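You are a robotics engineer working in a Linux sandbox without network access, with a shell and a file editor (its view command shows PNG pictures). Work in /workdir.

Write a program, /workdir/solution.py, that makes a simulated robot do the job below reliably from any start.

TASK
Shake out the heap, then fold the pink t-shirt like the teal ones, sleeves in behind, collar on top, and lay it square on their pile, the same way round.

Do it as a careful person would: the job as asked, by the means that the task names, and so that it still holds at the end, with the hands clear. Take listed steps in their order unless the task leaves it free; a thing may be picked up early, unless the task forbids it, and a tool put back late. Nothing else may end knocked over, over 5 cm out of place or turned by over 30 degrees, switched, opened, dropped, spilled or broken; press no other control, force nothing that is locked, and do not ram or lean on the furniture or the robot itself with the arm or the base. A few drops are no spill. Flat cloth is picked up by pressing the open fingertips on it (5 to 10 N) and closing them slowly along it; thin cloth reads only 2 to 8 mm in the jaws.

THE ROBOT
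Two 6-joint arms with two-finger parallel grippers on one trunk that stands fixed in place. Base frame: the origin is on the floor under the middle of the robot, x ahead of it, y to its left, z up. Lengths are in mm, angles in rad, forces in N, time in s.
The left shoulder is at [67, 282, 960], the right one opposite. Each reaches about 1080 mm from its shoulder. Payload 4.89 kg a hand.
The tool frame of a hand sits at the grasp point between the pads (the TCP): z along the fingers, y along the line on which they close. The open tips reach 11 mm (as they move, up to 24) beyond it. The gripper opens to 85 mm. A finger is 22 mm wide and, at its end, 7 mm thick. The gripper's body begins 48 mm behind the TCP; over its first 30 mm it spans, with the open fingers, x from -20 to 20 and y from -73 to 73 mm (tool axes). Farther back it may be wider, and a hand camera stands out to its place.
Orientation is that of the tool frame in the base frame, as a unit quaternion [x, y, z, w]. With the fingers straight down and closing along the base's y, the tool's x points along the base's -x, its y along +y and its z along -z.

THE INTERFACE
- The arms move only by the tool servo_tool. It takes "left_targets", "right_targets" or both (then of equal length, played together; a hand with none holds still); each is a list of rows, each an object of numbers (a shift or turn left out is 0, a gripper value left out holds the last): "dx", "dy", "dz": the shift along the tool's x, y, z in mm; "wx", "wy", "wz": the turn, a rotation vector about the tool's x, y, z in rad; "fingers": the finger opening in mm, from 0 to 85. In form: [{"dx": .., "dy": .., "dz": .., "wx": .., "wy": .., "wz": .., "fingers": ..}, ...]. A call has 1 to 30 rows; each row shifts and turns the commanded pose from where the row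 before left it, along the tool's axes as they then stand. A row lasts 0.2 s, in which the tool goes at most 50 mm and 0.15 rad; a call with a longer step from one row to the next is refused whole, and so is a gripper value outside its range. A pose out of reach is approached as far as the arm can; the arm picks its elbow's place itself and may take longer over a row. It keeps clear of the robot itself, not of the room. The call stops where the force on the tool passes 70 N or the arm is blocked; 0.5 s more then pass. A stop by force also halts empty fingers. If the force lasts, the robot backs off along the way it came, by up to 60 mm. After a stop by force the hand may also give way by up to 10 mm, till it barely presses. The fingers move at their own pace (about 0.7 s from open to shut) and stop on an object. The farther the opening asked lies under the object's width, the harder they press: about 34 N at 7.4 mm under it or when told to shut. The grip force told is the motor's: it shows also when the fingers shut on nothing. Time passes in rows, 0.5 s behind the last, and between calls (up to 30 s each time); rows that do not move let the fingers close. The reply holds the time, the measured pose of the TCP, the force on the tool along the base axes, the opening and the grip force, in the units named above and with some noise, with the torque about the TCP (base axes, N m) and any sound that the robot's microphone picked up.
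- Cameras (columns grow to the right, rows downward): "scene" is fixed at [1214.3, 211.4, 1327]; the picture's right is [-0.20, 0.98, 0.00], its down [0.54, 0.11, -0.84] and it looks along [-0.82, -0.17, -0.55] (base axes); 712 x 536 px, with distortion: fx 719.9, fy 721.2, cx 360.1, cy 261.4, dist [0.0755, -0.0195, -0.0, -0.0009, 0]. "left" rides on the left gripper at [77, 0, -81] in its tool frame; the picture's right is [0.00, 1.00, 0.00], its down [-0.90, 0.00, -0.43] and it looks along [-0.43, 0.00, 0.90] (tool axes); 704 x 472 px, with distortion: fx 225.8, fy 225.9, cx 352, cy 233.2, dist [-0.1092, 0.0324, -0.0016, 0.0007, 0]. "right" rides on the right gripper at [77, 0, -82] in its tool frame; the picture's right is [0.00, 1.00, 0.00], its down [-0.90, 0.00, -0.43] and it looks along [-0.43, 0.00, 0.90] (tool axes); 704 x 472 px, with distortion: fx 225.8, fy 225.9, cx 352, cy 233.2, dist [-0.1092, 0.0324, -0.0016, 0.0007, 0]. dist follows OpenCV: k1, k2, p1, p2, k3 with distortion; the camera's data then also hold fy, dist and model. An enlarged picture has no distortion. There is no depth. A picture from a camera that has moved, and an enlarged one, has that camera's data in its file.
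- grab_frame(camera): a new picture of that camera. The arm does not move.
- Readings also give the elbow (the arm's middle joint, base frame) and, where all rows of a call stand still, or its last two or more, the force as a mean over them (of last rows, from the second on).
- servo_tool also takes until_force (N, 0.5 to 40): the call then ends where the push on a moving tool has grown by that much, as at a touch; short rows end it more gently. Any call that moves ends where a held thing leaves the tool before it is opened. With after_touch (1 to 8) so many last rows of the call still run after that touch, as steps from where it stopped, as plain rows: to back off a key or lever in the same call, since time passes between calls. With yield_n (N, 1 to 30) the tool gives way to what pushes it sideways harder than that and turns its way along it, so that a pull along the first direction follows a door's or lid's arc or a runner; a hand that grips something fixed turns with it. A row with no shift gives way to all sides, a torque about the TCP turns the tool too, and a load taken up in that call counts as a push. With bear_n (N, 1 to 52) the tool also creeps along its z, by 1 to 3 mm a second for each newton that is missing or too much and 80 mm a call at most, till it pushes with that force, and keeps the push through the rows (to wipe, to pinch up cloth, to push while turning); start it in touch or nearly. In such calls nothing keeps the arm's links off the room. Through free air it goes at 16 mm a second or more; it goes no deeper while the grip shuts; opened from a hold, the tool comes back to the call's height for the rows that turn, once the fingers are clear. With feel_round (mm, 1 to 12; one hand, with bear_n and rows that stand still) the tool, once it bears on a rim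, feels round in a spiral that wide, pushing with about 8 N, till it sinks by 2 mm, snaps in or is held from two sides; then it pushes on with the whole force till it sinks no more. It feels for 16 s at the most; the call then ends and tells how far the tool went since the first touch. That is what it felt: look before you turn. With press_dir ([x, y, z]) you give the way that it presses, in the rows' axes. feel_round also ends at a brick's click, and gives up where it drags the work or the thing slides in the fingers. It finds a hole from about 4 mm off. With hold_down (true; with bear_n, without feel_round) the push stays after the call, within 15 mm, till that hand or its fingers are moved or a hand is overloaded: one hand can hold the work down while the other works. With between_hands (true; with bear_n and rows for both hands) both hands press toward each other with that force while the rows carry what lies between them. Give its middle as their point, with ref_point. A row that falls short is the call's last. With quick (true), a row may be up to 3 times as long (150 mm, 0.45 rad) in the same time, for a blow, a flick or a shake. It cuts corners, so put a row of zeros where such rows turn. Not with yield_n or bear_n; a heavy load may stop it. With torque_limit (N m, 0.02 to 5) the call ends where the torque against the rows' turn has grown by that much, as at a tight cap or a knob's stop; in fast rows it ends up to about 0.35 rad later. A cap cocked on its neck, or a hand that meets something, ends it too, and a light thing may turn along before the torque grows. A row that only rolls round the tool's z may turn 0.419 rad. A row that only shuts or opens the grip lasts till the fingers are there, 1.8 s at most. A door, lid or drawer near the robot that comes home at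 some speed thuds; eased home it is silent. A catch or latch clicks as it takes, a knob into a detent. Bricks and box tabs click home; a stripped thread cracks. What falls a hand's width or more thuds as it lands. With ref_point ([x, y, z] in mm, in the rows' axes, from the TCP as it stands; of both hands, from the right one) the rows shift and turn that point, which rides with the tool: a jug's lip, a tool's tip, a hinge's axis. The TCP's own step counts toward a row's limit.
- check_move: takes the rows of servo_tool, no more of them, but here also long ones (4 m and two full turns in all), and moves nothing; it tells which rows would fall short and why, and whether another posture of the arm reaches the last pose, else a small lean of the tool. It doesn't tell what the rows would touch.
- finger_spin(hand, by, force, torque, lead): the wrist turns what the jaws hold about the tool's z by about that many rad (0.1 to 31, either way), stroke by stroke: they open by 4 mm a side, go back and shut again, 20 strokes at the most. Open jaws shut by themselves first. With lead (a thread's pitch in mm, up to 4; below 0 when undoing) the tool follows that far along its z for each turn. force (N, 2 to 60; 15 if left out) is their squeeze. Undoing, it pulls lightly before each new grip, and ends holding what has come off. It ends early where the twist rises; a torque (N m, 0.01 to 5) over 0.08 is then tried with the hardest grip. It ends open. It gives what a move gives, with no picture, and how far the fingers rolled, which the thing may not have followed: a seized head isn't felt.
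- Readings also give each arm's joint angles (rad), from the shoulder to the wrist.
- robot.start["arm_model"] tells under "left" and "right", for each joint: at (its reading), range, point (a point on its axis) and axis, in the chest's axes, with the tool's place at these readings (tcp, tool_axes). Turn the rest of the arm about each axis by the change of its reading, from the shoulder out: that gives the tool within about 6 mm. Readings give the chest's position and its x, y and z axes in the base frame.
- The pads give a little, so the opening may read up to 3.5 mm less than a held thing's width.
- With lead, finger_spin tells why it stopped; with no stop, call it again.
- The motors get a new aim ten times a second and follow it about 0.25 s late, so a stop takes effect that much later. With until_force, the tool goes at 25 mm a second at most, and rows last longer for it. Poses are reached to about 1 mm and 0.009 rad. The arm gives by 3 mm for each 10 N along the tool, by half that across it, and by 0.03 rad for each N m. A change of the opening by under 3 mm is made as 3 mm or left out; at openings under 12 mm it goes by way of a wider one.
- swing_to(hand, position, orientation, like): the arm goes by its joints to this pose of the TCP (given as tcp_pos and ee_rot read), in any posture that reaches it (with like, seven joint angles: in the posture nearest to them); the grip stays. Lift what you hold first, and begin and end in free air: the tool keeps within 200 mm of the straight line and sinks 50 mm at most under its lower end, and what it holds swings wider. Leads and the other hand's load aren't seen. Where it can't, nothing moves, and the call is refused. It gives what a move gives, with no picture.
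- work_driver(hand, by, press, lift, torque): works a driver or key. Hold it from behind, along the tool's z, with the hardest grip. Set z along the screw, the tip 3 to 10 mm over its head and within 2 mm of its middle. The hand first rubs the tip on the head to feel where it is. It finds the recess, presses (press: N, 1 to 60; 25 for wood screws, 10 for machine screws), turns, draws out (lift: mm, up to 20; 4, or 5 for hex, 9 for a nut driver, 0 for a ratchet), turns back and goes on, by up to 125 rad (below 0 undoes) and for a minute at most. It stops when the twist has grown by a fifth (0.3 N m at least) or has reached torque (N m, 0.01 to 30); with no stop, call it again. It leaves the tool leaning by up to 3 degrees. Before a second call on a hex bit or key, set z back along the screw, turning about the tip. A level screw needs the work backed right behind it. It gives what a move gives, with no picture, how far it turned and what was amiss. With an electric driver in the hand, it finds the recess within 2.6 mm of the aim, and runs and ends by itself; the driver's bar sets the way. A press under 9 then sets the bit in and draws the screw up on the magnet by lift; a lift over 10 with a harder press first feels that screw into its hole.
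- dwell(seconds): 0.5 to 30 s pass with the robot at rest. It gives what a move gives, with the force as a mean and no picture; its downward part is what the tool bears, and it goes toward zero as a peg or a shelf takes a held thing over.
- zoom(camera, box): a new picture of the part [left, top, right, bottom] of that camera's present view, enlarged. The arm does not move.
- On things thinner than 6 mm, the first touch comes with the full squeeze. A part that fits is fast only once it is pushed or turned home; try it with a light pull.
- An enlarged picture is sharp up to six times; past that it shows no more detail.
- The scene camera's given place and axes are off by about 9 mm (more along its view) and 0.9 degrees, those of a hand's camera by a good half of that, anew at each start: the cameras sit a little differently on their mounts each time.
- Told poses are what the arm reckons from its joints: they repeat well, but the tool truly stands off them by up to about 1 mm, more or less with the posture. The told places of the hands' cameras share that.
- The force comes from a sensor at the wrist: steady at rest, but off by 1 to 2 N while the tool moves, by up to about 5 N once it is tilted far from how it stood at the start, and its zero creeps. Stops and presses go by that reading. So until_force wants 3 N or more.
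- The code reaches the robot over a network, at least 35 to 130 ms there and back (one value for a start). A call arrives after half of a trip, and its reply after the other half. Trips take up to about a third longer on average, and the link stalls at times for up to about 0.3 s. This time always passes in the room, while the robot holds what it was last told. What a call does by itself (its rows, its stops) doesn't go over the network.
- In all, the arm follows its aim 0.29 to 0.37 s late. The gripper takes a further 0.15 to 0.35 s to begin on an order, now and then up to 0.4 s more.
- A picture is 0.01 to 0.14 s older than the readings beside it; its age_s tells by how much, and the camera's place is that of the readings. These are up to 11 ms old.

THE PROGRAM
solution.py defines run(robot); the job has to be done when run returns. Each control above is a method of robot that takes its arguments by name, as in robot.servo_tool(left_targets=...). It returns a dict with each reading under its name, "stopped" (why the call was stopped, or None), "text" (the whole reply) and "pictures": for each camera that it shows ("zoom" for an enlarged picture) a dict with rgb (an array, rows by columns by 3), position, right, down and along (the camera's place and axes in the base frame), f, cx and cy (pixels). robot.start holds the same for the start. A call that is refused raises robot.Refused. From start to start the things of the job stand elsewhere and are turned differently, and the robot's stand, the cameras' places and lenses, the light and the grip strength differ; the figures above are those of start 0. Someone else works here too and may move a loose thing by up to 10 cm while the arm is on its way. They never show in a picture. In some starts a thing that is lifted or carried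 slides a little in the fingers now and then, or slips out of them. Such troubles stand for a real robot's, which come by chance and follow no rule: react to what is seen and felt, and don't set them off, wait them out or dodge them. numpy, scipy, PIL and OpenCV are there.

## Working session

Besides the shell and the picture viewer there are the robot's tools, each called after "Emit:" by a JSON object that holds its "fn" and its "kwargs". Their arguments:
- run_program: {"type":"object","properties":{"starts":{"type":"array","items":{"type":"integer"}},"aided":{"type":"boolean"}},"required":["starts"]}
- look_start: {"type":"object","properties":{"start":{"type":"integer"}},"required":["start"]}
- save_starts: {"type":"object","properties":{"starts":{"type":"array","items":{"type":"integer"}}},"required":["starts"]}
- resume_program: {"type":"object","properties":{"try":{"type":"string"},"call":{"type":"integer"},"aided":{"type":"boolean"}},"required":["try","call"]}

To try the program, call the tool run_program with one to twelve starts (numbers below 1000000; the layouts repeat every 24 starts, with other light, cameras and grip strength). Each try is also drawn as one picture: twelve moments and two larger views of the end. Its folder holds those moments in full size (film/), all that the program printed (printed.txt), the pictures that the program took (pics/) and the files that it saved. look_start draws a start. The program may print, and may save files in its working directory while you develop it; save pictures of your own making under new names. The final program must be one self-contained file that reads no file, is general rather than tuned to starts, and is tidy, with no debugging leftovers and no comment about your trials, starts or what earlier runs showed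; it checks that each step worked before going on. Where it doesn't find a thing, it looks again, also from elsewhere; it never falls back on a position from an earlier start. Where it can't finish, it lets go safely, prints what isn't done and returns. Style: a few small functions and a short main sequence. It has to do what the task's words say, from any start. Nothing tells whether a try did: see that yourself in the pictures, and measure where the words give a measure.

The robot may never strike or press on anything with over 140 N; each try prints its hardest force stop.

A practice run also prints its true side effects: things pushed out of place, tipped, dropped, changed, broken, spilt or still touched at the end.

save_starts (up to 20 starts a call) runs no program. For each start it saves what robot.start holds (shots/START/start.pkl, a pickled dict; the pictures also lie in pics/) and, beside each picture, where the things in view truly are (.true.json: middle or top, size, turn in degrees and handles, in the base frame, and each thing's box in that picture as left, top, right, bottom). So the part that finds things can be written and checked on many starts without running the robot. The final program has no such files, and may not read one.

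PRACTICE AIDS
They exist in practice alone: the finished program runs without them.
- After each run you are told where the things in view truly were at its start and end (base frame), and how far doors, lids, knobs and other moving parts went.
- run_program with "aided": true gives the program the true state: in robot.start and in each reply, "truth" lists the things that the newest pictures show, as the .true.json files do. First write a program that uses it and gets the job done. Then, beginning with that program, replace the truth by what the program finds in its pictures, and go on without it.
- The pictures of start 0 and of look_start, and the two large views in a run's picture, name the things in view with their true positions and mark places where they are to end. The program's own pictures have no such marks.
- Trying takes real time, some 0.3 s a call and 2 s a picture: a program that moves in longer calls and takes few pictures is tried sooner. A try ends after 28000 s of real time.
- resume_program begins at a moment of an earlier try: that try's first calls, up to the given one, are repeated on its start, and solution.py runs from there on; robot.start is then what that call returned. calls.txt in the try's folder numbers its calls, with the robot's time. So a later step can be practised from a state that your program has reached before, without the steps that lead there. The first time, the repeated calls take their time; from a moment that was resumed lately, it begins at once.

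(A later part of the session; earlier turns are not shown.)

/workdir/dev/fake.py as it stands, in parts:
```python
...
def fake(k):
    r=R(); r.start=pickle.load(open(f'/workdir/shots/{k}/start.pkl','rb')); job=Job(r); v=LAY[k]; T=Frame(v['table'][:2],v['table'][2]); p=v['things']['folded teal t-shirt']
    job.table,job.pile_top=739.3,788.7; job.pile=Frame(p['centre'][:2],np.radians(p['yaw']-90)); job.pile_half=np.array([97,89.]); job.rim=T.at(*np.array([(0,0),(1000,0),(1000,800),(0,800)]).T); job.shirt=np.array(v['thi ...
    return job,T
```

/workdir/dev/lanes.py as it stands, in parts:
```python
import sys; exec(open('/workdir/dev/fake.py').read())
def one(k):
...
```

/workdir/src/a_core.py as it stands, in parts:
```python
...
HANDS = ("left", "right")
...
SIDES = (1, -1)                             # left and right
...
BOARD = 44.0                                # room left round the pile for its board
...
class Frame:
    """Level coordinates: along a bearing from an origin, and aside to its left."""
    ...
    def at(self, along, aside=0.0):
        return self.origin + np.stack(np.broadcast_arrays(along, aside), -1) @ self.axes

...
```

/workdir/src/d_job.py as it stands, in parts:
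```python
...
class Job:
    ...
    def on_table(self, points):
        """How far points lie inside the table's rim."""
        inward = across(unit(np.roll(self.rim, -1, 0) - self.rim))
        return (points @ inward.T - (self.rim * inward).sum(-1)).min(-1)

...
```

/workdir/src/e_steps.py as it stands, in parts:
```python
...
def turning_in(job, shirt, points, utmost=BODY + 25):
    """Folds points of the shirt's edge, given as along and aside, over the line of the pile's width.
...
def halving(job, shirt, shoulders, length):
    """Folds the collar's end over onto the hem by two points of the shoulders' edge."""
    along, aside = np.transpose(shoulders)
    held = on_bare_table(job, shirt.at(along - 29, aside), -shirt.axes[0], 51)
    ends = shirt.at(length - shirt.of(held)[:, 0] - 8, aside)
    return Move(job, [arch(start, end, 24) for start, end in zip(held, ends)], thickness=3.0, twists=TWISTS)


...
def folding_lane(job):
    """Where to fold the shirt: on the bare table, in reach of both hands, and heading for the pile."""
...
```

Emit:
{"fn": "run_program", "kwargs": {"starts": [960,961,962,963,964,965,968,971,974,978,982,983]}}

```text
start 960: the program ran to its end; ended at 197 s after 121 calls; force stops 0; side effects: none; picture: runs/015_start960/film.png
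truly, at the start (base frame, mm): pink t-shirt middle [718.0, 8.0, 773.0], its own corners (two of the hem, then the upper outer ends) [[632.0, 50.0, 746.0], [686.0, -20.0, 742.0], [733.0, -98.0, 742.0], [748.0, 104.0, 741.0]], the middle of its top edge [809.0, -23.0, 755.0], 23% lying open; folded teal t-shirt middle [474.0, 314.0, 779.0], turned -138.0 degrees; folded teal t-shirt middle [474.0, 306.0, 759.0], turned -140.0 degrees; laundry board middle [475.0, 307.0, 744.0], turned -139.0 degrees
truly, at the end (base frame, mm): pink t-shirt middle [469.0, 309.0, 803.0], its own corners (two of the hem, then the upper outer ends) [[533.0, 265.0, 805.0], [500.0, 210.0, 799.0], [448.0, 282.0, 794.0], [494.0, 366.0, 804.0]], the middle of its top edge [522.0, 244.0, 796.0], 28% lying open; folded teal t-shirt middle [474.0, 314.0, 779.0], turned -138.0 degrees; folded teal t-shirt middle [474.0, 306.0, 759.0], turned -140.0 degrees; laundry board middle [475.0, 307.0, 744.0], turned -139.0 degrees

start 961: the program ran to its end; ended at 318 s after 142 calls; force stops 0; side effects: none; picture: runs/015_start961/film.png
truly, at the start (base frame, mm): pink t-shirt middle [800.0, 71.0, 773.0], its own corners (two of the hem, then the upper outer ends) [[765.0, 161.0, 746.0], [758.0, 72.0, 742.0], [739.0, -16.0, 742.0], [888.0, 122.0, 741.0]], the middle of its top edge [846.0, -13.0, 755.0], 23% lying open; folded teal t-shirt middle [803.0, 461.0, 779.0], turned 178.0 degrees; folded teal t-shirt middle [797.0, 455.0, 759.0], turned 176.0 degrees
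truly, at the end (base frame, mm): pink t-shirt middle [845.0, 88.0, 744.0], its own corners (two of the hem, then the upper outer ends) [[681.0, -88.0, 743.0], [638.0, 144.0, 741.0], [873.0, 316.0, 745.0], [1001.0, -98.0, 754.0]], the middle of its top edge [1008.0, 125.0, 742.0], 94% lying open
Not done: the shirt is not shaken out flat

start 962: the program ran to its end; ended at 204 s after 120 calls; force stops 0; side effects: none; picture: runs/015_start962/film.png
truly, at the start (base frame, mm): pink t-shirt middle [687.0, -231.0, 773.0], its own corners (two of the hem, then the upper outer ends) [[669.0, -137.0, 746.0], [646.0, -224.0, 742.0], [612.0, -307.0, 742.0], [782.0, -198.0, 741.0]], the middle of its top edge [717.0, -323.0, 755.0], 23% lying open; folded teal t-shirt middle [697.0, 137.0, 779.0], turned 174.0 degrees; folded teal t-shirt middle [691.0, 132.0, 759.0], turned 172.0 degrees; laundry board middle [692.0, 131.0, 744.0], turned 173.0 degrees
truly, at the end (base frame, mm): pink t-shirt middle [693.0, 141.0, 803.0], its own corners (two of the hem, then the upper outer ends) [[713.0, 45.0, 801.0], [639.0, 55.0, 803.0], [665.0, 123.0, 802.0], [780.0, 136.0, 798.0]], the middle of its top edge [682.0, 52.0, 797.0], 27% lying open; folded teal t-shirt middle [697.0, 137.0, 779.0], turned 174.0 degrees; folded teal t-shirt middle [691.0, 132.0, 759.0], turned 171.0 degrees; laundry board middle [692.0, 131.0, 744.0], turned 173.0 degrees

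start 963: the program ran to its end; ended at 200 s after 119 calls; force stops 0; side effects: none; picture: runs/015_start963/film.png
truly, at the start (base frame, mm): pink t-shirt middle [614.0, 495.0, 773.0], its own corners (two of the hem, then the upper outer ends) [[522.0, 520.0, 746.0], [588.0, 461.0, 742.0], [648.0, 394.0, 742.0], [626.0, 595.0, 741.0]], the middle of its top edge [709.0, 482.0, 755.0], 23% lying open; folded teal t-shirt middle [300.0, 770.0, 779.0], turned -132.0 degrees; folded teal t-shirt middle [301.0, 762.0, 759.0], turned -135.0 degrees; laundry board middle [302.0, 763.0, 744.0], turned -133.0 degrees
truly, at the end (base frame, mm): pink t-shirt middle [283.0, 769.0, 802.0], its own corners (two of the hem, then the upper outer ends) [[367.0, 726.0, 798.0], [348.0, 688.0, 806.0], [239.0, 709.0, 795.0], [222.0, 809.0, 799.0]], the middle of its top edge [344.0, 704.0, 799.0], 29% lying open; folded teal t-shirt middle [300.0, 770.0, 779.0], turned -132.0 degrees; folded teal t-shirt middle [301.0, 762.0, 759.0], turned -135.0 degrees; laundry board middle [302.0, 763.0, 744.0], turned -133.0 degrees

start 964: the program ran to its end; ended at 197 s after 122 calls; force stops 0; side effects: none; picture: runs/015_start964/film.png
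truly, at the start (base frame, mm): pink t-shirt middle [619.0, -5.0, 773.0], its own corners (two of the hem, then the upper outer ends) [[562.0, 71.0, 746.0], [579.0, -16.0, 742.0], [586.0, -106.0, 742.0], [690.0, 68.0, 741.0]], the middle of its top edge [687.0, -73.0, 755.0], 22% lying open; folded teal t-shirt middle [647.0, 456.0, 779.0], turned -176.0 degrees; folded teal t-shirt middle [642.0, 450.0, 759.0], turned -179.0 degrees; laundry board middle [643.0, 449.0, 744.0], turned -178.0 degrees
truly, at the end (base frame, mm): pink t-shirt middle [639.0, 461.0, 802.0], its own corners (two of the hem, then the upper outer ends) [[680.0, 372.0, 799.0], [621.0, 360.0, 808.0], [577.0, 474.0, 801.0], [691.0, 473.0, 799.0]], the middle of its top edge [630.0, 373.0, 795.0], 27% lying open; folded teal t-shirt middle [647.0, 456.0, 779.0], turned -176.0 degrees; folded teal t-shirt middle [642.0, 450.0, 759.0], turned -179.0 degrees; laundry board middle [643.0, 449.0, 744.0], turned -178.0 degrees

start 965: the program ran to its end; ended at 184 s after 114 calls; force stops 0; side effects: none; picture: runs/015_start965/film.png
truly, at the start (base frame, mm): pink t-shirt middle [744.0, 71.0, 773.0], its own corners (two of the hem, then the upper outer ends) [[741.0, 167.0, 746.0], [704.0, 86.0, 742.0], [657.0, 9.0, 742.0], [843.0, 89.0, 741.0]], the middle of its top edge [759.0, -24.0, 755.0], 23% lying open; folded teal t-shirt middle [701.0, 478.0, 779.0], turned -177.0 degrees; folded teal t-shirt middle [696.0, 471.0, 759.0], turned -180.0 degrees; laundry board middle [697.0, 471.0, 744.0], turned -179.0 degrees
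truly, at the end (base frame, mm): pink t-shirt middle [688.0, 483.0, 802.0], its own corners (two of the hem, then the upper outer ends) [[704.0, 387.0, 800.0], [657.0, 398.0, 799.0], [636.0, 473.0, 799.0], [743.0, 502.0, 803.0]], the middle of its top edge [682.0, 397.0, 795.0], 26% lying open; folded teal t-shirt middle [701.0, 478.0, 779.0], turned -177.0 degrees; folded teal t-shirt middle [696.0, 472.0, 759.0], turned -180.0 degrees; laundry board middle [697.0, 471.0, 744.0], turned -179.0 degrees

start 968: the program ran to its end; ended at 189 s after 119 calls; force stops 0; side effects: none; picture: runs/015_start968/film.png
truly, at the start (base frame, mm): pink t-shirt middle [669.0, 421.0, 773.0], its own corners (two of the hem, then the upper outer ends) [[604.0, 491.0, 746.0], [629.0, 406.0, 742.0], [645.0, 317.0, 742.0], [732.0, 500.0, 741.0]], the middle of its top edge [743.0, 360.0, 755.0], 23% lying open; folded teal t-shirt middle [328.0, 661.0, 779.0], turned -123.0 degrees; folded teal t-shirt middle [330.0, 653.0, 759.0], turned -126.0 degrees; laundry board middle [331.0, 654.0, 744.0], turned -124.0 degrees
truly, at the end (base frame, mm): pink t-shirt middle [318.0, 664.0, 803.0], its own corners (two of the hem, then the upper outer ends) [[387.0, 641.0, 799.0], [367.0, 581.0, 799.0], [302.0, 639.0, 798.0], [330.0, 695.0, 794.0]], the middle of its top edge [387.0, 603.0, 803.0], 28% lying open; folded teal t-shirt middle [320.0, 668.0, 779.0], turned -124.0 degrees; folded teal t-shirt middle [330.0, 654.0, 759.0], turned -126.0 degrees; laundry board middle [331.0, 654.0, 744.0], turned -124.0 degrees

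start 971: the program ran to its end; ended at 193 s after 121 calls; force stops 0; side effects: none; picture: runs/015_start971/film.png
truly, at the start (base frame, mm): pink t-shirt middle [454.0, 320.0, 773.0], its own corners (two of the hem, then the upper outer ends) [[426.0, 411.0, 746.0], [412.0, 324.0, 742.0], [387.0, 237.0, 742.0], [545.0, 364.0, 741.0]], the middle of its top edge [494.0, 232.0, 755.0], 23% lying open; folded teal t-shirt middle [450.0, 705.0, 779.0], turned -177.0 degrees; folded teal t-shirt middle [445.0, 698.0, 759.0], turned 180.0 degrees; laundry board middle [446.0, 698.0, 744.0], turned -179.0 degrees
truly, at the end (base frame, mm): pink t-shirt middle [440.0, 710.0, 803.0], its own corners (two of the hem, then the upper outer ends) [[446.0, 631.0, 805.0], [412.0, 610.0, 800.0], [376.0, 702.0, 798.0], [455.0, 739.0, 795.0]], the middle of its top edge [431.0, 627.0, 810.0], 28% lying open; folded teal t-shirt middle [450.0, 705.0, 779.0], turned -177.0 degrees; folded teal t-shirt middle [445.0, 699.0, 759.0], turned 180.0 degrees; laundry board middle [446.0, 698.0, 744.0], turned -179.0 degrees

start 974: the program ran to its end; ended at 185 s after 115 calls; force stops 0; side effects: none; picture: runs/015_start974/film.png
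truly, at the start (base frame, mm): pink t-shirt middle [663.0, 39.0, 773.0], its own corners (two of the hem, then the upper outer ends) [[622.0, 126.0, 746.0], [621.0, 37.0, 742.0], [609.0, -52.0, 742.0], [747.0, 95.0, 741.0]], the middle of its top edge [715.0, -42.0, 755.0], 23% lying open; folded teal t-shirt middle [684.0, 434.0, 779.0], turned -179.0 degrees; folded teal t-shirt middle [679.0, 428.0, 759.0], turned 178.0 degrees; laundry board middle [680.0, 428.0, 744.0], turned 180.0 degrees
truly, at the end (base frame, mm): pink t-shirt middle [686.0, 435.0, 802.0], its own corners (two of the hem, then the upper outer ends) [[711.0, 336.0, 798.0], [651.0, 332.0, 807.0], [653.0, 444.0, 798.0], [742.0, 443.0, 807.0]], the middle of its top edge [681.0, 353.0, 795.0], 29% lying open; folded teal t-shirt middle [684.0, 434.0, 779.0], turned -179.0 degrees; folded teal t-shirt middle [679.0, 428.0, 759.0], turned 178.0 degrees; laundry board middle [680.0, 428.0, 744.0], turned 180.0 degrees

start 978: the program ran to its end; ended at 196 s after 118 calls; force stops 0; side effects: none; picture: runs/015_start978/film.png
truly, at the start (base frame, mm): pink t-shirt middle [843.0, 124.0, 773.0], its own corners (two of the hem, then the upper outer ends) [[809.0, 214.0, 746.0], [801.0, 125.0, 742.0], [782.0, 37.0, 742.0], [931.0, 174.0, 741.0]], the middle of its top edge [888.0, 40.0, 755.0], 22% lying open
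truly, at the end (base frame, mm): pink t-shirt middle [799.0, 581.0, 803.0], its own corners (two of the hem, then the upper outer ends) [[804.0, 493.0, 798.0], [706.0, 505.0, 811.0], [743.0, 576.0, 804.0], [814.0, 618.0, 795.0]], the middle of its top edge [805.0, 490.0, 802.0], 28% lying open; folded teal t-shirt middle [811.0, 584.0, 779.0], turned 176.0 degrees; folded teal t-shirt middle [803.0, 565.0, 759.0], turned 174.0 degrees; laundry board middle [804.0, 565.0, 744.0], turned 176.0 degrees

start 982: the program ran to its end; ended at 200 s after 126 calls; force stops 0; side effects: none; picture: runs/015_start982/film.png
truly, at the start (base frame, mm): pink t-shirt middle [607.0, 192.0, 773.0], its own corners (two of the hem, then the upper outer ends) [[600.0, 287.0, 746.0], [567.0, 204.0, 742.0], [525.0, 125.0, 742.0], [706.0, 216.0, 741.0]], the middle of its top edge [628.0, 98.0, 755.0], 23% lying open; folded teal t-shirt middle [658.0, 634.0, 779.0], turned 171.0 degrees; folded teal t-shirt middle [651.0, 629.0, 759.0], turned 169.0 degrees; laundry board middle [653.0, 628.0, 744.0], turned 170.0 degrees
truly, at the end (base frame, mm): pink t-shirt middle [657.0, 643.0, 802.0], its own corners (two of the hem, then the upper outer ends) [[672.0, 553.0, 802.0], [602.0, 540.0, 799.0], [559.0, 657.0, 799.0], [684.0, 676.0, 794.0]], the middle of its top edge [646.0, 556.0, 798.0], 30% lying open; folded teal t-shirt middle [658.0, 634.0, 779.0], turned 171.0 degrees; folded teal t-shirt middle [651.0, 629.0, 759.0], turned 169.0 degrees; laundry board middle [653.0, 628.0, 744.0], turned 170.0 degrees

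start 983: the program ran to its end; ended at 190 s after 114 calls; force stops 0; side effects: none; picture: runs/015_start983/film.png
truly, at the start (base frame, mm): pink t-shirt middle [684.0, -248.0, 773.0], its own corners (two of the hem, then the upper outer ends) [[673.0, -153.0, 746.0], [644.0, -238.0, 742.0], [605.0, -319.0, 742.0], [782.0, -221.0, 741.0]], the middle of its top edge [709.0, -341.0, 755.0], 23% lying open; folded teal t-shirt middle [608.0, 151.0, 779.0], turned -169.0 degrees; folded teal t-shirt middle [604.0, 144.0, 759.0], turned -171.0 degrees; laundry board middle [605.0, 144.0, 744.0], turned -170.0 degrees
truly, at the end (base frame, mm): pink t-shirt middle [601.0, 147.0, 802.0], its own corners (two of the hem, then the upper outer ends) [[660.0, 65.0, 803.0], [583.0, 53.0, 797.0], [548.0, 135.0, 805.0], [644.0, 166.0, 799.0]], the middle of its top edge [615.0, 53.0, 797.0], 29% lying open; folded teal t-shirt middle [608.0, 151.0, 779.0], turned -169.0 degrees; folded teal t-shirt middle [604.0, 144.0, 759.0], turned -171.0 degrees; laundry board middle [605.0, 144.0, 744.0], turned -170.0 degrees
```

```bash
cd /workdir; python3 dev/score.py 015; python3 dev/looks.py 015 -t half,placed -r 0.95 -H 130 -c 6; grep -h "STEP\|TROUBLE\|measure\|MOVE\|DISTURBED\|LANE\|FIRST" runs/015_start961/log.txt
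```

```text
960 L0  | half 191x197 fill 0.89 out  6 print 116 | placed 184x187 fill 0.93 out  7 print 110 turn -0.2 edges collar  -2 fold -13 far  -2 near   9 
961 L1  
962 L2  | half 205x190 fill 0.87 out 12 print 125 | placed 194x192 fill 0.89 out 15 print 129 turn  2.8 edges collar   3 fold  -3 far   6 near   6 
963 L3  | half 188x189 fill 0.90 out  4 print 122 | placed 192x185 fill 0.90 out  9 print 117 turn -2.7 edges collar  -2 fold  -6 far  -4 near  13 
964 L4  | half 192x182 fill 0.93 out  4 print 120 | placed 190x175 fill 0.96 out  2 print 111 turn  1.7 edges collar  -0 fold  -5 far  -5 near   3 
965 L5  | half 199x186 fill 0.89 out 15 print 125 | placed 189x173 fill 0.96 out  2 print 116 turn -6.1 edges collar   1 fold   2 far -12 near  17 
968 L8  | half 192x202 fill 0.88 out  8 print 124 | placed 191x195 fill 0.90 out  8 print 123 turn  0.5 edges collar  -5 fold  -2 far  13 near   2 
971 L11 | half 189x200 fill 0.89 out  8 print 113 | placed 192x185 fill 0.91 out  3 print 105 turn -2.9 edges collar   1 fold -10 far   1 near   8 
974 L14 | half 233x193 fill 0.78 out 48 print 126 | placed 199x200 fill 0.90 out 10 print 123 turn -1.3 edges collar   9 fold  -8 far  19 near   1 
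978 L18 | half 185x195 fill 0.91 out  5 print 124 | placed 191x188 fill 0.93 out  3 print 117 turn  1.8 edges collar  -3 fold  -2 far  -2 near   9 
982 L22 | half 188x209 fill 0.88 out  9 print 121 | placed 196x208 fill 0.88 out  8 print 119 turn  1.8 edges collar   5 fold  -5 far  11 near  16 
983 L23 | half 217x189 fill 0.92 out  4 print 116 | placed 189x191 fill 0.94 out  4 print 125 turn  2.4 edges collar   8 fold -14 far   4 near   9 
LANE [ 839 -101] 88 rel 0
STEP shake_out
FIRST [945  75] rel 90
MOVE cost 1.9 [('r', [747, 5], [668, -127], 'lean0.2', 'twist0.00'), ('l', [874, 117], [682, 296], 'lean0.0', 'twist0.00')]
measure [905  49] 174.2 L 273 W 294 all 426 open 
STEP spread
MOVE cost 7.4 [('r', [882, -58], [700, -74], 'lean0.4', 'twist0.00'), ('l', [888, 176], [980, -83], 'lean0.2', 'twist0.00')]
measure [859 -92] 87.2 L 373 W 293 all 436 open flat
STEP fold_sides
MOVE cost 0.0 [('r', [743, -48], [820, -52], 'lean0.0', 'twist0.00'), ('l', [697, 193], [875, 184], 'lean0.0', 'twist0.00')]
measure [890 -96] 87.7 L 377 W 229 all 292  
MOVE cost 2.8 [('r', [981, -61], [891, -44], 'lean0.6', 'twist-0.35')]
measure [816 -81] 62.2 L 367 W 219 all 306  
MOVE cost 206.8 [('l', [1005, 132], [898, 137], 'lean0.8', 'twist0.35')]
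TROUBLE in pinch : the cloth cannot be taken where it lies
measure [816 -82] 62.2 L 368 W 219 all 305  
MOVE cost 206.8 [('l', [1005, 132], [898, 137], 'lean0.8', 'twist0.35')]
TROUBLE in pinch : the cloth cannot be taken where it lies
measure [816 -82] 62.2 L 368 W 219 all 305  
MOVE cost 206.8 [('l', [1005, 132], [898, 137], 'lean0.8', 'twist0.35')]
TROUBLE in pinch : the cloth cannot be taken where it lies
measure [816 -82] 62.2 L 368 W 219 all 305  
MOVE cost 206.8 [('l', [1005, 132], [898, 137], 'lean0.8', 'twist0.35')]
TROUBLE in pinch : the cloth cannot be taken where it lies
measure [816 -82] 62.2 L 368 W 219 all 305  
MOVE cost 206.8 [('l', [1005, 132], [898, 137], 'lean0.8', 'twist0.35')]
TROUBLE in pinch : the cloth cannot be taken where it lies
measure [816 -82] 62.2 L 368 W 219 all 305  
TROUBLE in fold_sides : the sleeves are not folded in
TROUBLE in fold : the sleeves are not folded in
STEP shake_out
FIRST [945  75] rel 90
MOVE cost 2.4 [('r', [801, -68], [668, -127], 'lean0.0', 'twist0.00'), ('l', [927, 241], [682, 296], 'lean0.0', 'twist0.00')]
measure [814 132] 203.2 L 260 W 331 all 395 open 
STEP spread
MOVE cost 7.3 [('r', [821, -28], [700, -74], 'lean0.2', 'twist0.00'), ('l', [829, 244], [980, -83], 'lean0.0', 'twist0.00')]
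measure [872 -56] 102.7 L 371 W 385 all 387  
STEP shake_out
FIRST [945  75] rel 90
MOVE cost 217.4 [('r', [671, 152], [668, -127], 'lean0.4', 'twist0.50'), ('l', [987, -73], [682, 296], 'lean0.8', 'twist0.00')]
TROUBLE in pinch : the cloth cannot be taken where it lies
TROUBLE in shake_out : the cloth cannot be taken where it lies
measure [870 -57] 102.2 L 373 W 386 all 386  
STEP shake_out
FIRST [945  75] rel 90
MOVE cost 217.6 [('r', [670, 152], [668, -127], 'lean0.4', 'twist0.50'), ('l', [987, -73], [682, 296], 'lean0.8', 'twist0.00')]
TROUBLE in pinch : the cloth cannot be taken where it lies
TROUBLE in shake_out : the cloth cannot be taken where it lies
measure [870 -56] 102.2 L 372 W 385 all 385  
STEP shake_out
FIRST [723   2] rel -30
MOVE cost 127.2 [('r', [670, 151], [685, 343], 'lean0.0', 'twist-0.50'), ('l', [986, -72], [1045, 120], 'lean0.8', 'twist0.00')]
TROUBLE in pinch : the cloth cannot be taken where it lies
TROUBLE in shake_out : the cloth cannot be taken where it lies
measure [870 -56] 102.2 L 372 W 385 all 386  
STEP shake_out
FIRST [723   2] rel -30
MOVE cost 127.2 [('r', [670, 151], [685, 343], 'lean0.0', 'twist-0.50'), ('l', [986, -72], [1045, 120], 'lean0.8', 'twist0.00')]
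TROUBLE in pinch : the cloth cannot be taken where it lies
TROUBLE in shake_out : the cloth cannot be taken where it lies
measure [870 -56] 102.2 L 372 W 385 all 386  
STEP shake_out
FIRST [723   2] rel -30
MOVE cost 127.3 [('r', [670, 152], [685, 343], 'lean0.0', 'twist-0.50'), ('l', [986, -71], [1045, 120], 'lean0.8', 'twist0.00')]
TROUBLE in pinch : the cloth cannot be taken where it lies
TROUBLE in shake_out : the cloth cannot be taken where it lies
measure [871 -56] 102.2 L 372 W 385 all 385  
STEP shake_out
FIRST [723   2] rel -30
MOVE cost 127.2 [('r', [670, 151], [685, 343], 'lean0.0', 'twist-0.50'), ('l', [986, -72], [1045, 120], 'lean0.8', 'twist0.00')]
TROUBLE in pinch : the cloth cannot be taken where it lies
TROUBLE in shake_out : the cloth cannot be taken where it lies
TROUBLE in open_out : the shirt is not shaken out flat
TROUBLE in fold : the shirt is not shaken out flat
```

View /tmp/m.png

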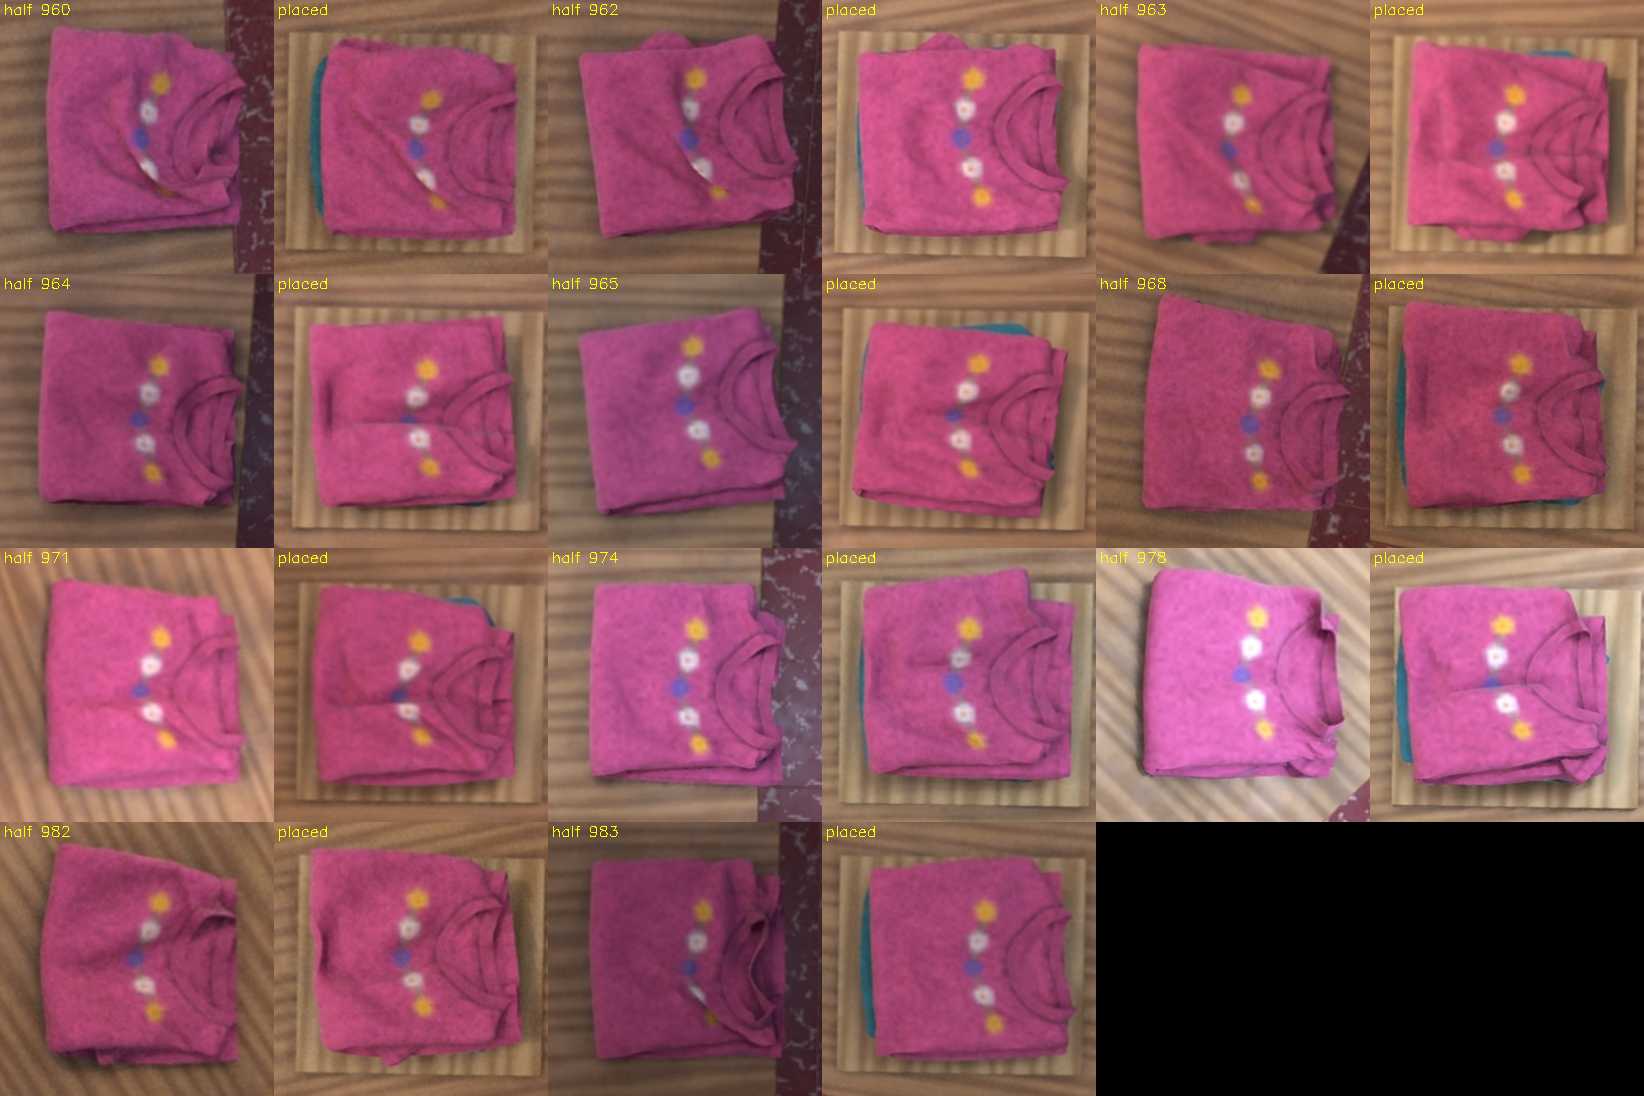

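```bash
cd /workdir; python3 dev/overlay.py 015 0 2 3 10 -t flat,strip -c 5 -r 1.35 -H 225; grep -h "measure\|MOVE" runs/015_start982/log.txt | tail -9
```

```text
measure [913 189] 153.3 L 391 W 290 all 404 open flat
MOVE cost 1.1 [('l', [826, 99], [862, 170], 'lean0.0', 'twist0.00'), ('r', [594, 175], [656, 299], 'lean0.0', 'twist0.00')]
measure [926 213] 153.8 L 391 W 234 all 316  
MOVE cost 0.2 [('l', [934, 314], [883, 238], 'lean0.2', 'twist0.00')]
measure [895 162] 138.3 L 383 W 208 all 319  
MOVE cost 0.0 [('l', [769, 458], [686, 293], 'lean0.0', 'twist0.00')]
measure [916 193] 153.3 L 390 W 191 all 191  
MOVE cost 0.6 [('r', [570, 288], [858, 144], 'lean0.2', 'twist0.00'), ('l', [641, 404], [908, 269], 'lean0.0', 'twist-0.00')]
MOVE cost 0.0 [('l', [770, 277], [667, 713], 'lean0.0', 'twist0.00')]
```

View /tmp/m.png

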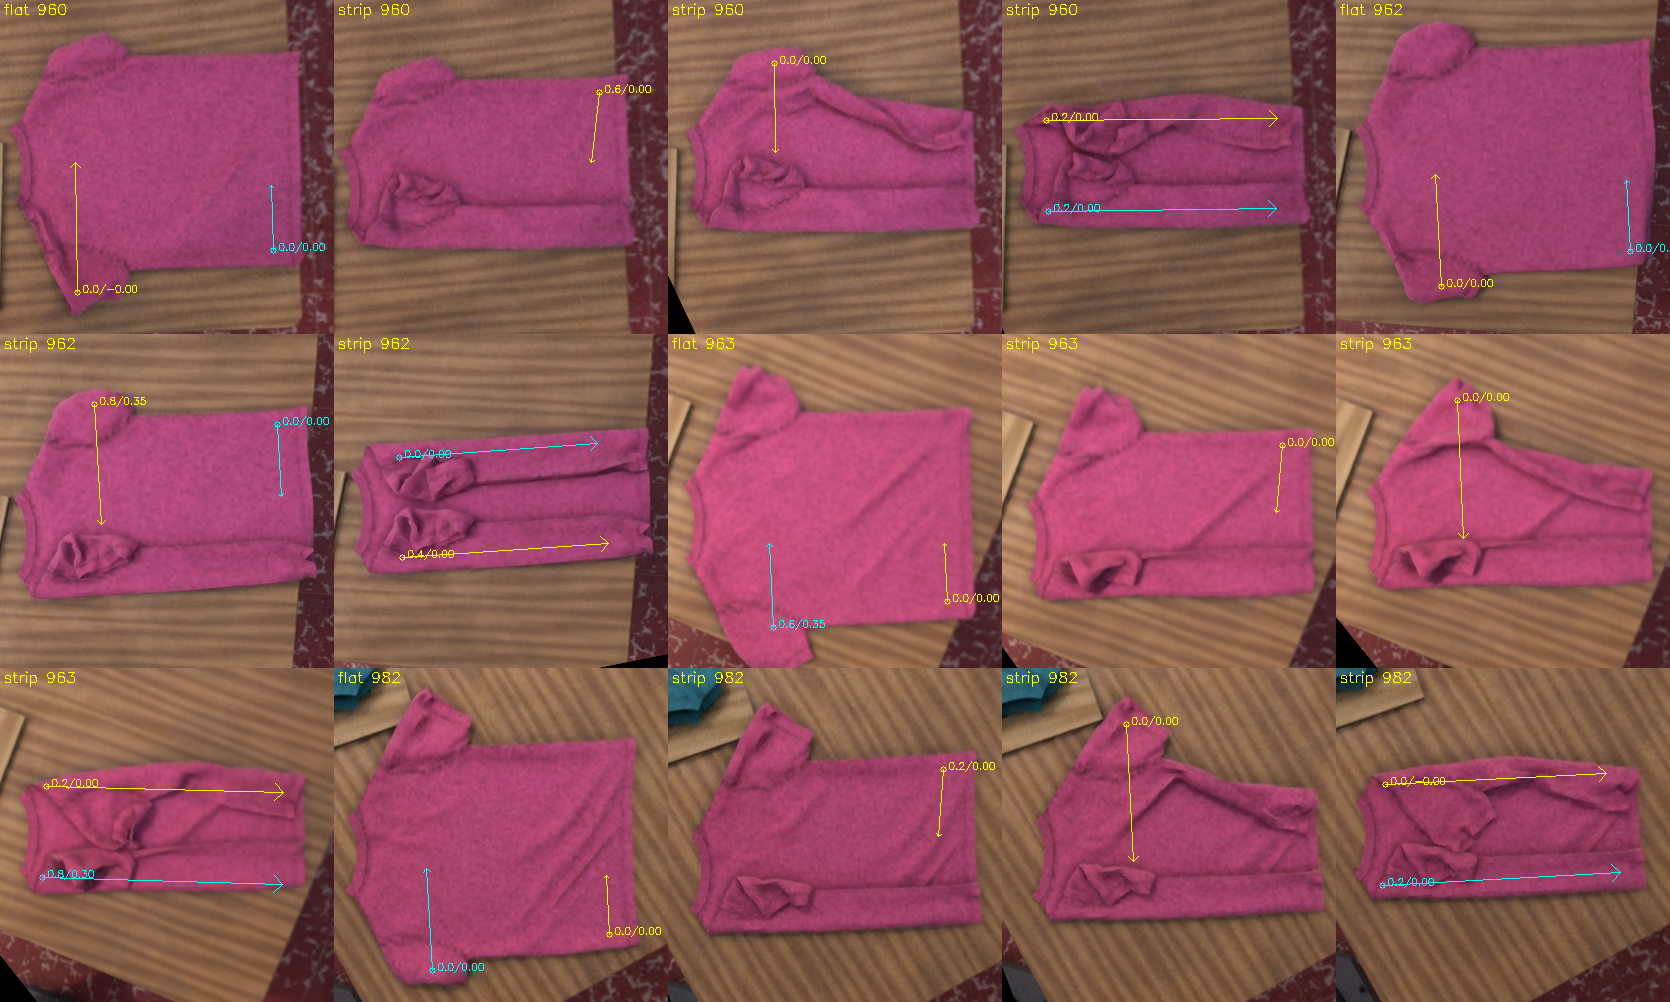

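```bash
cd /workdir; cat dev/fake.py; cat > dev/shift.py <<'EOF'
import sys; exec(open('/workdir/dev/fake.py').read())
def one(k):
    job,T=fake(k); lane=folding_lane(job); c=lambda m:'%5.1f'%min(m.cost,999)
    near=min(SIDES,key=lambda s:job.on_table(lane.at(290,200*s))); o=f'L{k} near {near}\n'
    for back in (0,-40):
      for sh in(0,30,60,90,120):
        f=Frame(lane.at(back,near*sh),lane.angle); s=-near; pts=[(38,s*146),(280,s*195)]
        o+=f'  back {back} shift {sh:3d} margin {job.on_table(f.at(np.array([0,390]),near*90)).round()} side'+''.join(c(turning_in(job,f,pts,u))+' ' for u in(175,150,135))+' half'+c(halving(job,f,[(370,66*s) for s in SIDES],390))+'\n'
    im=np.full((420,420,3),255,'u1'); P=lambda p:np.int32(np.c_[(1100-np.atleast_2d(p)[:,1])/4,(1400-np.atleast_2d(p)[:,0])/4])
    cv2.polylines(im,[P(job.rim)],1,(0,0,0)); sq=np.array([(1,1),(1,-1),(-1,-1),(-1,1)])
    cv2.polylines(im,[P(job.pile.at(*(sq*(job.pile_half+BOARD)).T))],1,(160,130,0)); cv2.line(im,*map(tuple,P(job.pile.at(np.array([0,-130])))),(160,130,0))
    sh=[(0,148),(230,150),(240,190),(300,225),(355,140),(395,45)]; cv2.polylines(im,[P(lane.at(*np.array(sh+[(a,-b) for a,b in sh[::-1]],float).T))],1,(150,0,200))
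    for h in HANDS:
        for r in(5,830,990): cv2.circle(im,tuple(P(job.rig.arm[h].base[:2])[0]),r//4+1,(0,160,0) if h=='left' else (0,120,255))
    cv2.putText(im,f'L{k}',(5,15),0,.5,(0,0,0)); return o,im
from multiprocessing import Pool
with Pool(2) as P: R=P.map(one,[0,1,3,8,11,18,22,2])
print(*[r[0] for r in R]); I=[r[1] for r in R]; cv2.imwrite('/tmp/m.png',np.vstack([np.hstack(I[:4]),np.hstack(I[4:])]))
EOF
export OMP_NUM_THREADS=1; python3 dev/shift.py
```

```text
"""a Job from the true layout, for planning tests"""
import sys,os,pickle,numpy as np
sys.path.insert(0,'/workdir/dev'); os.makedirs('/tmp/fake',exist_ok=True); os.chdir('/tmp/fake')
exec(compile(open('/workdir/solution.py').read(),'solution.py','exec'),globals())
V.update(DEFAULT)
LAY=pickle.load(open('/workdir/dev/layouts.pkl','rb'))
class R: pass
def fake(k):
    r=R(); r.start=pickle.load(open(f'/workdir/shots/{k}/start.pkl','rb')); job=Job(r); v=LAY[k]; T=Frame(v['table'][:2],v['table'][2]); p=v['things']['folded teal t-shirt']
    job.table,job.pile_top=739.3,788.7; job.pile=Frame(p['centre'][:2],np.radians(p['yaw']-90)); job.pile_half=np.array([97,89.]); job.rim=T.at(*np.array([(0,0),(1000,0),(1000,800),(0,800)]).T); job.shirt=np.array(v['things']['pink t-shirt']['centre'][:2])
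    return job,T
L0 near 1
  back 0 shift   0 margin [ -5. 161.] side434.1 434.1 434.4  half  1.0
  back 0 shift  30 margin [ -3. 131.] side415.5 415.5 415.8  half  0.9
  back 0 shift  60 margin [ -2. 101.] side105.3 105.3 105.6  half  1.0
  back 0 shift  90 margin [-0. 71.] side  2.1   2.1   2.1  half  1.0
  back 0 shift 120 margin [ 1. 41.] side  1.2   1.2   1.2  half  0.8
  back -40 shift   0 margin [-45. 159.] side  2.2   2.2   2.2  half  0.6
  back -40 shift  30 margin [-43. 129.] side  1.5   1.5   1.5  half  0.4
  back -40 shift  60 margin [-42.  99.] side  0.3   0.3   0.3  half  0.4
  back -40 shift  90 margin [-40.  69.] side  0.1   0.1   0.1  half  0.4
  back -40 shift 120 margin [-39.  39.] side  0.0   0.0   0.0  half  0.5
 L1 near 1
  back 0 shift   0 margin [ -2. 126.] side309.5   5.0   4.2  half  3.7
  back 0 shift  30 margin [-1. 96.] side  3.9   2.9   3.0  half  3.1
  back 0 shift  60 margin [-0. 66.] side  2.3   1.9   1.9  half  1.6
  back 0 shift  90 margin [ 1. 36.] side  1.3   0.7   0.4  half  1.2
  back 0 shift 120 margin [-7.  6.] side  0.5   0.1   0.0  half  1.1
  back -40 shift   0 margin [-42. 125.] side309.3   3.8   2.5  half  3.6
  back -40 shift  30 margin [-41.  95.] side  2.9   1.8   1.5  half  2.8
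  back -40 shift  60 margin [-40.  65.] side  1.6   1.2   1.0  half  2.3
  back -40 shift  90 margin [-39.  35.] side  1.1   0.9   0.3  half  1.4
  back -40 shift 120 margin [-38.   5.] side  0.5   0.1   0.0  half  1.1
 L3 near 1
  back 0 shift   0 margin [ 8. 52.] side999.0 999.0 999.0  half  4.4
  back 0 shift  30 margin [-3. 24.] side999.0 999.0 999.0  half  2.4
  back 0 shift  60 margin [-15.  -3.] side999.0 998.9 966.0  half  1.3
  back 0 shift  90 margin [-27. -31.] side874.5 824.9 795.9  half  0.9
  back 0 shift 120 margin [-39. -59.] side707.0 664.7 644.5  half  0.3
  back -40 shift   0 margin [-28.  68.] side999.0 999.0 999.0  half  5.7
  back -40 shift  30 margin [-40.  40.] side999.0 999.0 999.0  half  2.6
  back -40 shift  60 margin [-52.  12.] side999.0 995.8 963.5  half  1.5
  back -40 shift  90 margin [-64. -15.] side870.9 822.0 792.7  half  1.2
  back -40 shift 120 margin [-75. -43.] side703.1 661.1 636.6  half  0.5
 L8 near 1
  back 0 shift   0 margin [-16. 104.] side797.2 797.2 797.2  half  2.1
  back 0 shift  30 margin [-17.  74.] side649.0 649.0 649.0  half  1.4
  back 0 shift  60 margin [-18.  44.] side496.4 496.4 496.4  half  1.0
  back 0 shift  90 margin [-19.  14.] side461.4 461.4 461.4  half  1.3
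  back 0 shift 120 margin [-20. -16.] side434.5 434.5 434.5  half  1.4
  back -40 shift   0 margin [-56. 106.] side808.1 808.1 808.4  half  1.4
  back -40 shift  30 margin [-57.  76.] side648.8 648.8 648.8  half  1.0
  back -40 shift  60 margin [-58.  46.] side504.3 504.3 504.6  half  0.9
  back -40 shift  90 margin [-59.  16.] side467.7 467.7 465.7  half  0.8
  back -40 shift 120 margin [-60. -14.] side439.3 439.3 437.8  half  0.7
 L11 near 1
  back 0 shift   0 margin [51. 71.] side489.8 491.0 490.6  half  0.6
  back 0 shift  30 margin [24. 57.] side455.4 456.0 455.7  half  0.5
  back 0 shift  60 margin [-2. 44.] side430.0 430.1 430.4  half  0.5
  back 0 shift  90 margin [-29.  30.] side413.0 413.1 413.3  half  0.3
  back 0 shift 120 margin [-56.  16.] side  4.3   4.4   4.7  half  0.2
  back -40 shift   0 margin [ 33. 106.] side591.4 551.5 507.0  half  0.5
  back -40 shift  30 margin [ 6. 93.] side461.4 461.4 461.6  half  0.5
  back -40 shift  60 margin [-21.  79.] side434.3 434.4 434.6  half  0.3
  back -40 shift  90 margin [-47.  66.] side415.8 415.8 416.1  half  0.2
  back -40 shift 120 margin [-74.  52.] side105.5 105.5 105.8  half  0.2
 L18 near 1
  back 0 shift   0 margin [25. 13.] side999.0 999.0 999.0  half  1.6
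  back 0 shift  30 margin [ 3. -8.] side882.5 883.4 883.1  half  1.1
  back 0 shift  60 margin [-19. -28.] side626.0 626.0 626.3  half  0.5
  back 0 shift  90 margin [-41. -49.] side483.5 483.6 483.8  half  0.3
  back 0 shift 120 margin [-63. -69.] side450.6 450.7 451.0  half  0.2
  back -40 shift   0 margin [-2. 42.] side999.0 999.0 999.0  half  1.9
  back -40 shift  30 margin [-24.  21.] side999.0 999.0 999.0  half  1.4
  back -40 shift  60 margin [-46.   1.] side738.0 738.1 738.4  half  1.1
  back -40 shift  90 margin [-68. -20.] side592.4 592.4 592.7  half  0.5
  back -40 shift 120 margin [-90. -40.] side457.7 457.7 458.0  half  0.4
 L22 near 1
  back 0 shift   0 margin [38. 15.] side618.4 620.6 620.6  half  0.6
  back 0 shift  30 margin [14. -4.] side478.0 478.8 477.9  half  0.6
  back 0 shift  60 margin [ -9. -23.] side446.4 446.5 446.8  half  0.3
  back 0 shift  90 margin [-32. -42.] side423.5 423.6 423.9  half  0.2
  back 0 shift 120 margin [-56. -61.] side309.3 309.4 309.7  half  0.2
  back -40 shift   0 margin [12. 46.] side625.1 625.6 626.0  half  0.7
  back -40 shift  30 margin [-11.  27.] side482.5 482.6 482.9  half  0.5
  back -40 shift  60 margin [-34.   8.] side450.2 450.2 450.5  half  0.3
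  back -40 shift  90 margin [-57. -11.] side426.3 426.4 426.7  half  0.2
  back -40 shift 120 margin [-81. -29.] side310.8 310.9 311.2  half  0.2
 L2 near 1
  back 0 shift   0 margin [ -6. 134.] side  4.0   2.4   2.1  half  2.2
  back 0 shift  30 margin [ -8. 104.] side  2.3   1.7   1.6  half  2.2
  back 0 shift  60 margin [-10.  74.] side  1.6   1.3   0.9  half  2.2
  back 0 shift  90 margin [-12.  44.] side  0.9   0.9   0.4  half  2.0
  back 0 shift 120 margin [-14.  14.] side  0.5   0.3   0.4  half  2.1
  back -40 shift   0 margin [-46. 137.] side409.0   4.2   3.0  half  3.1
  back -40 shift  30 margin [-48. 107.] side  3.3   2.4   1.9  half  2.1
  back -40 shift  60 margin [-50.  77.] side  2.2   1.7   1.6  half  1.7
  back -40 shift  90 margin [-52.  47.] side  1.6   1.1   0.9  half  1.5
  back -40 shift 120 margin [-54.  17.] side  0.8   0.9   0.5  half  1.6
```

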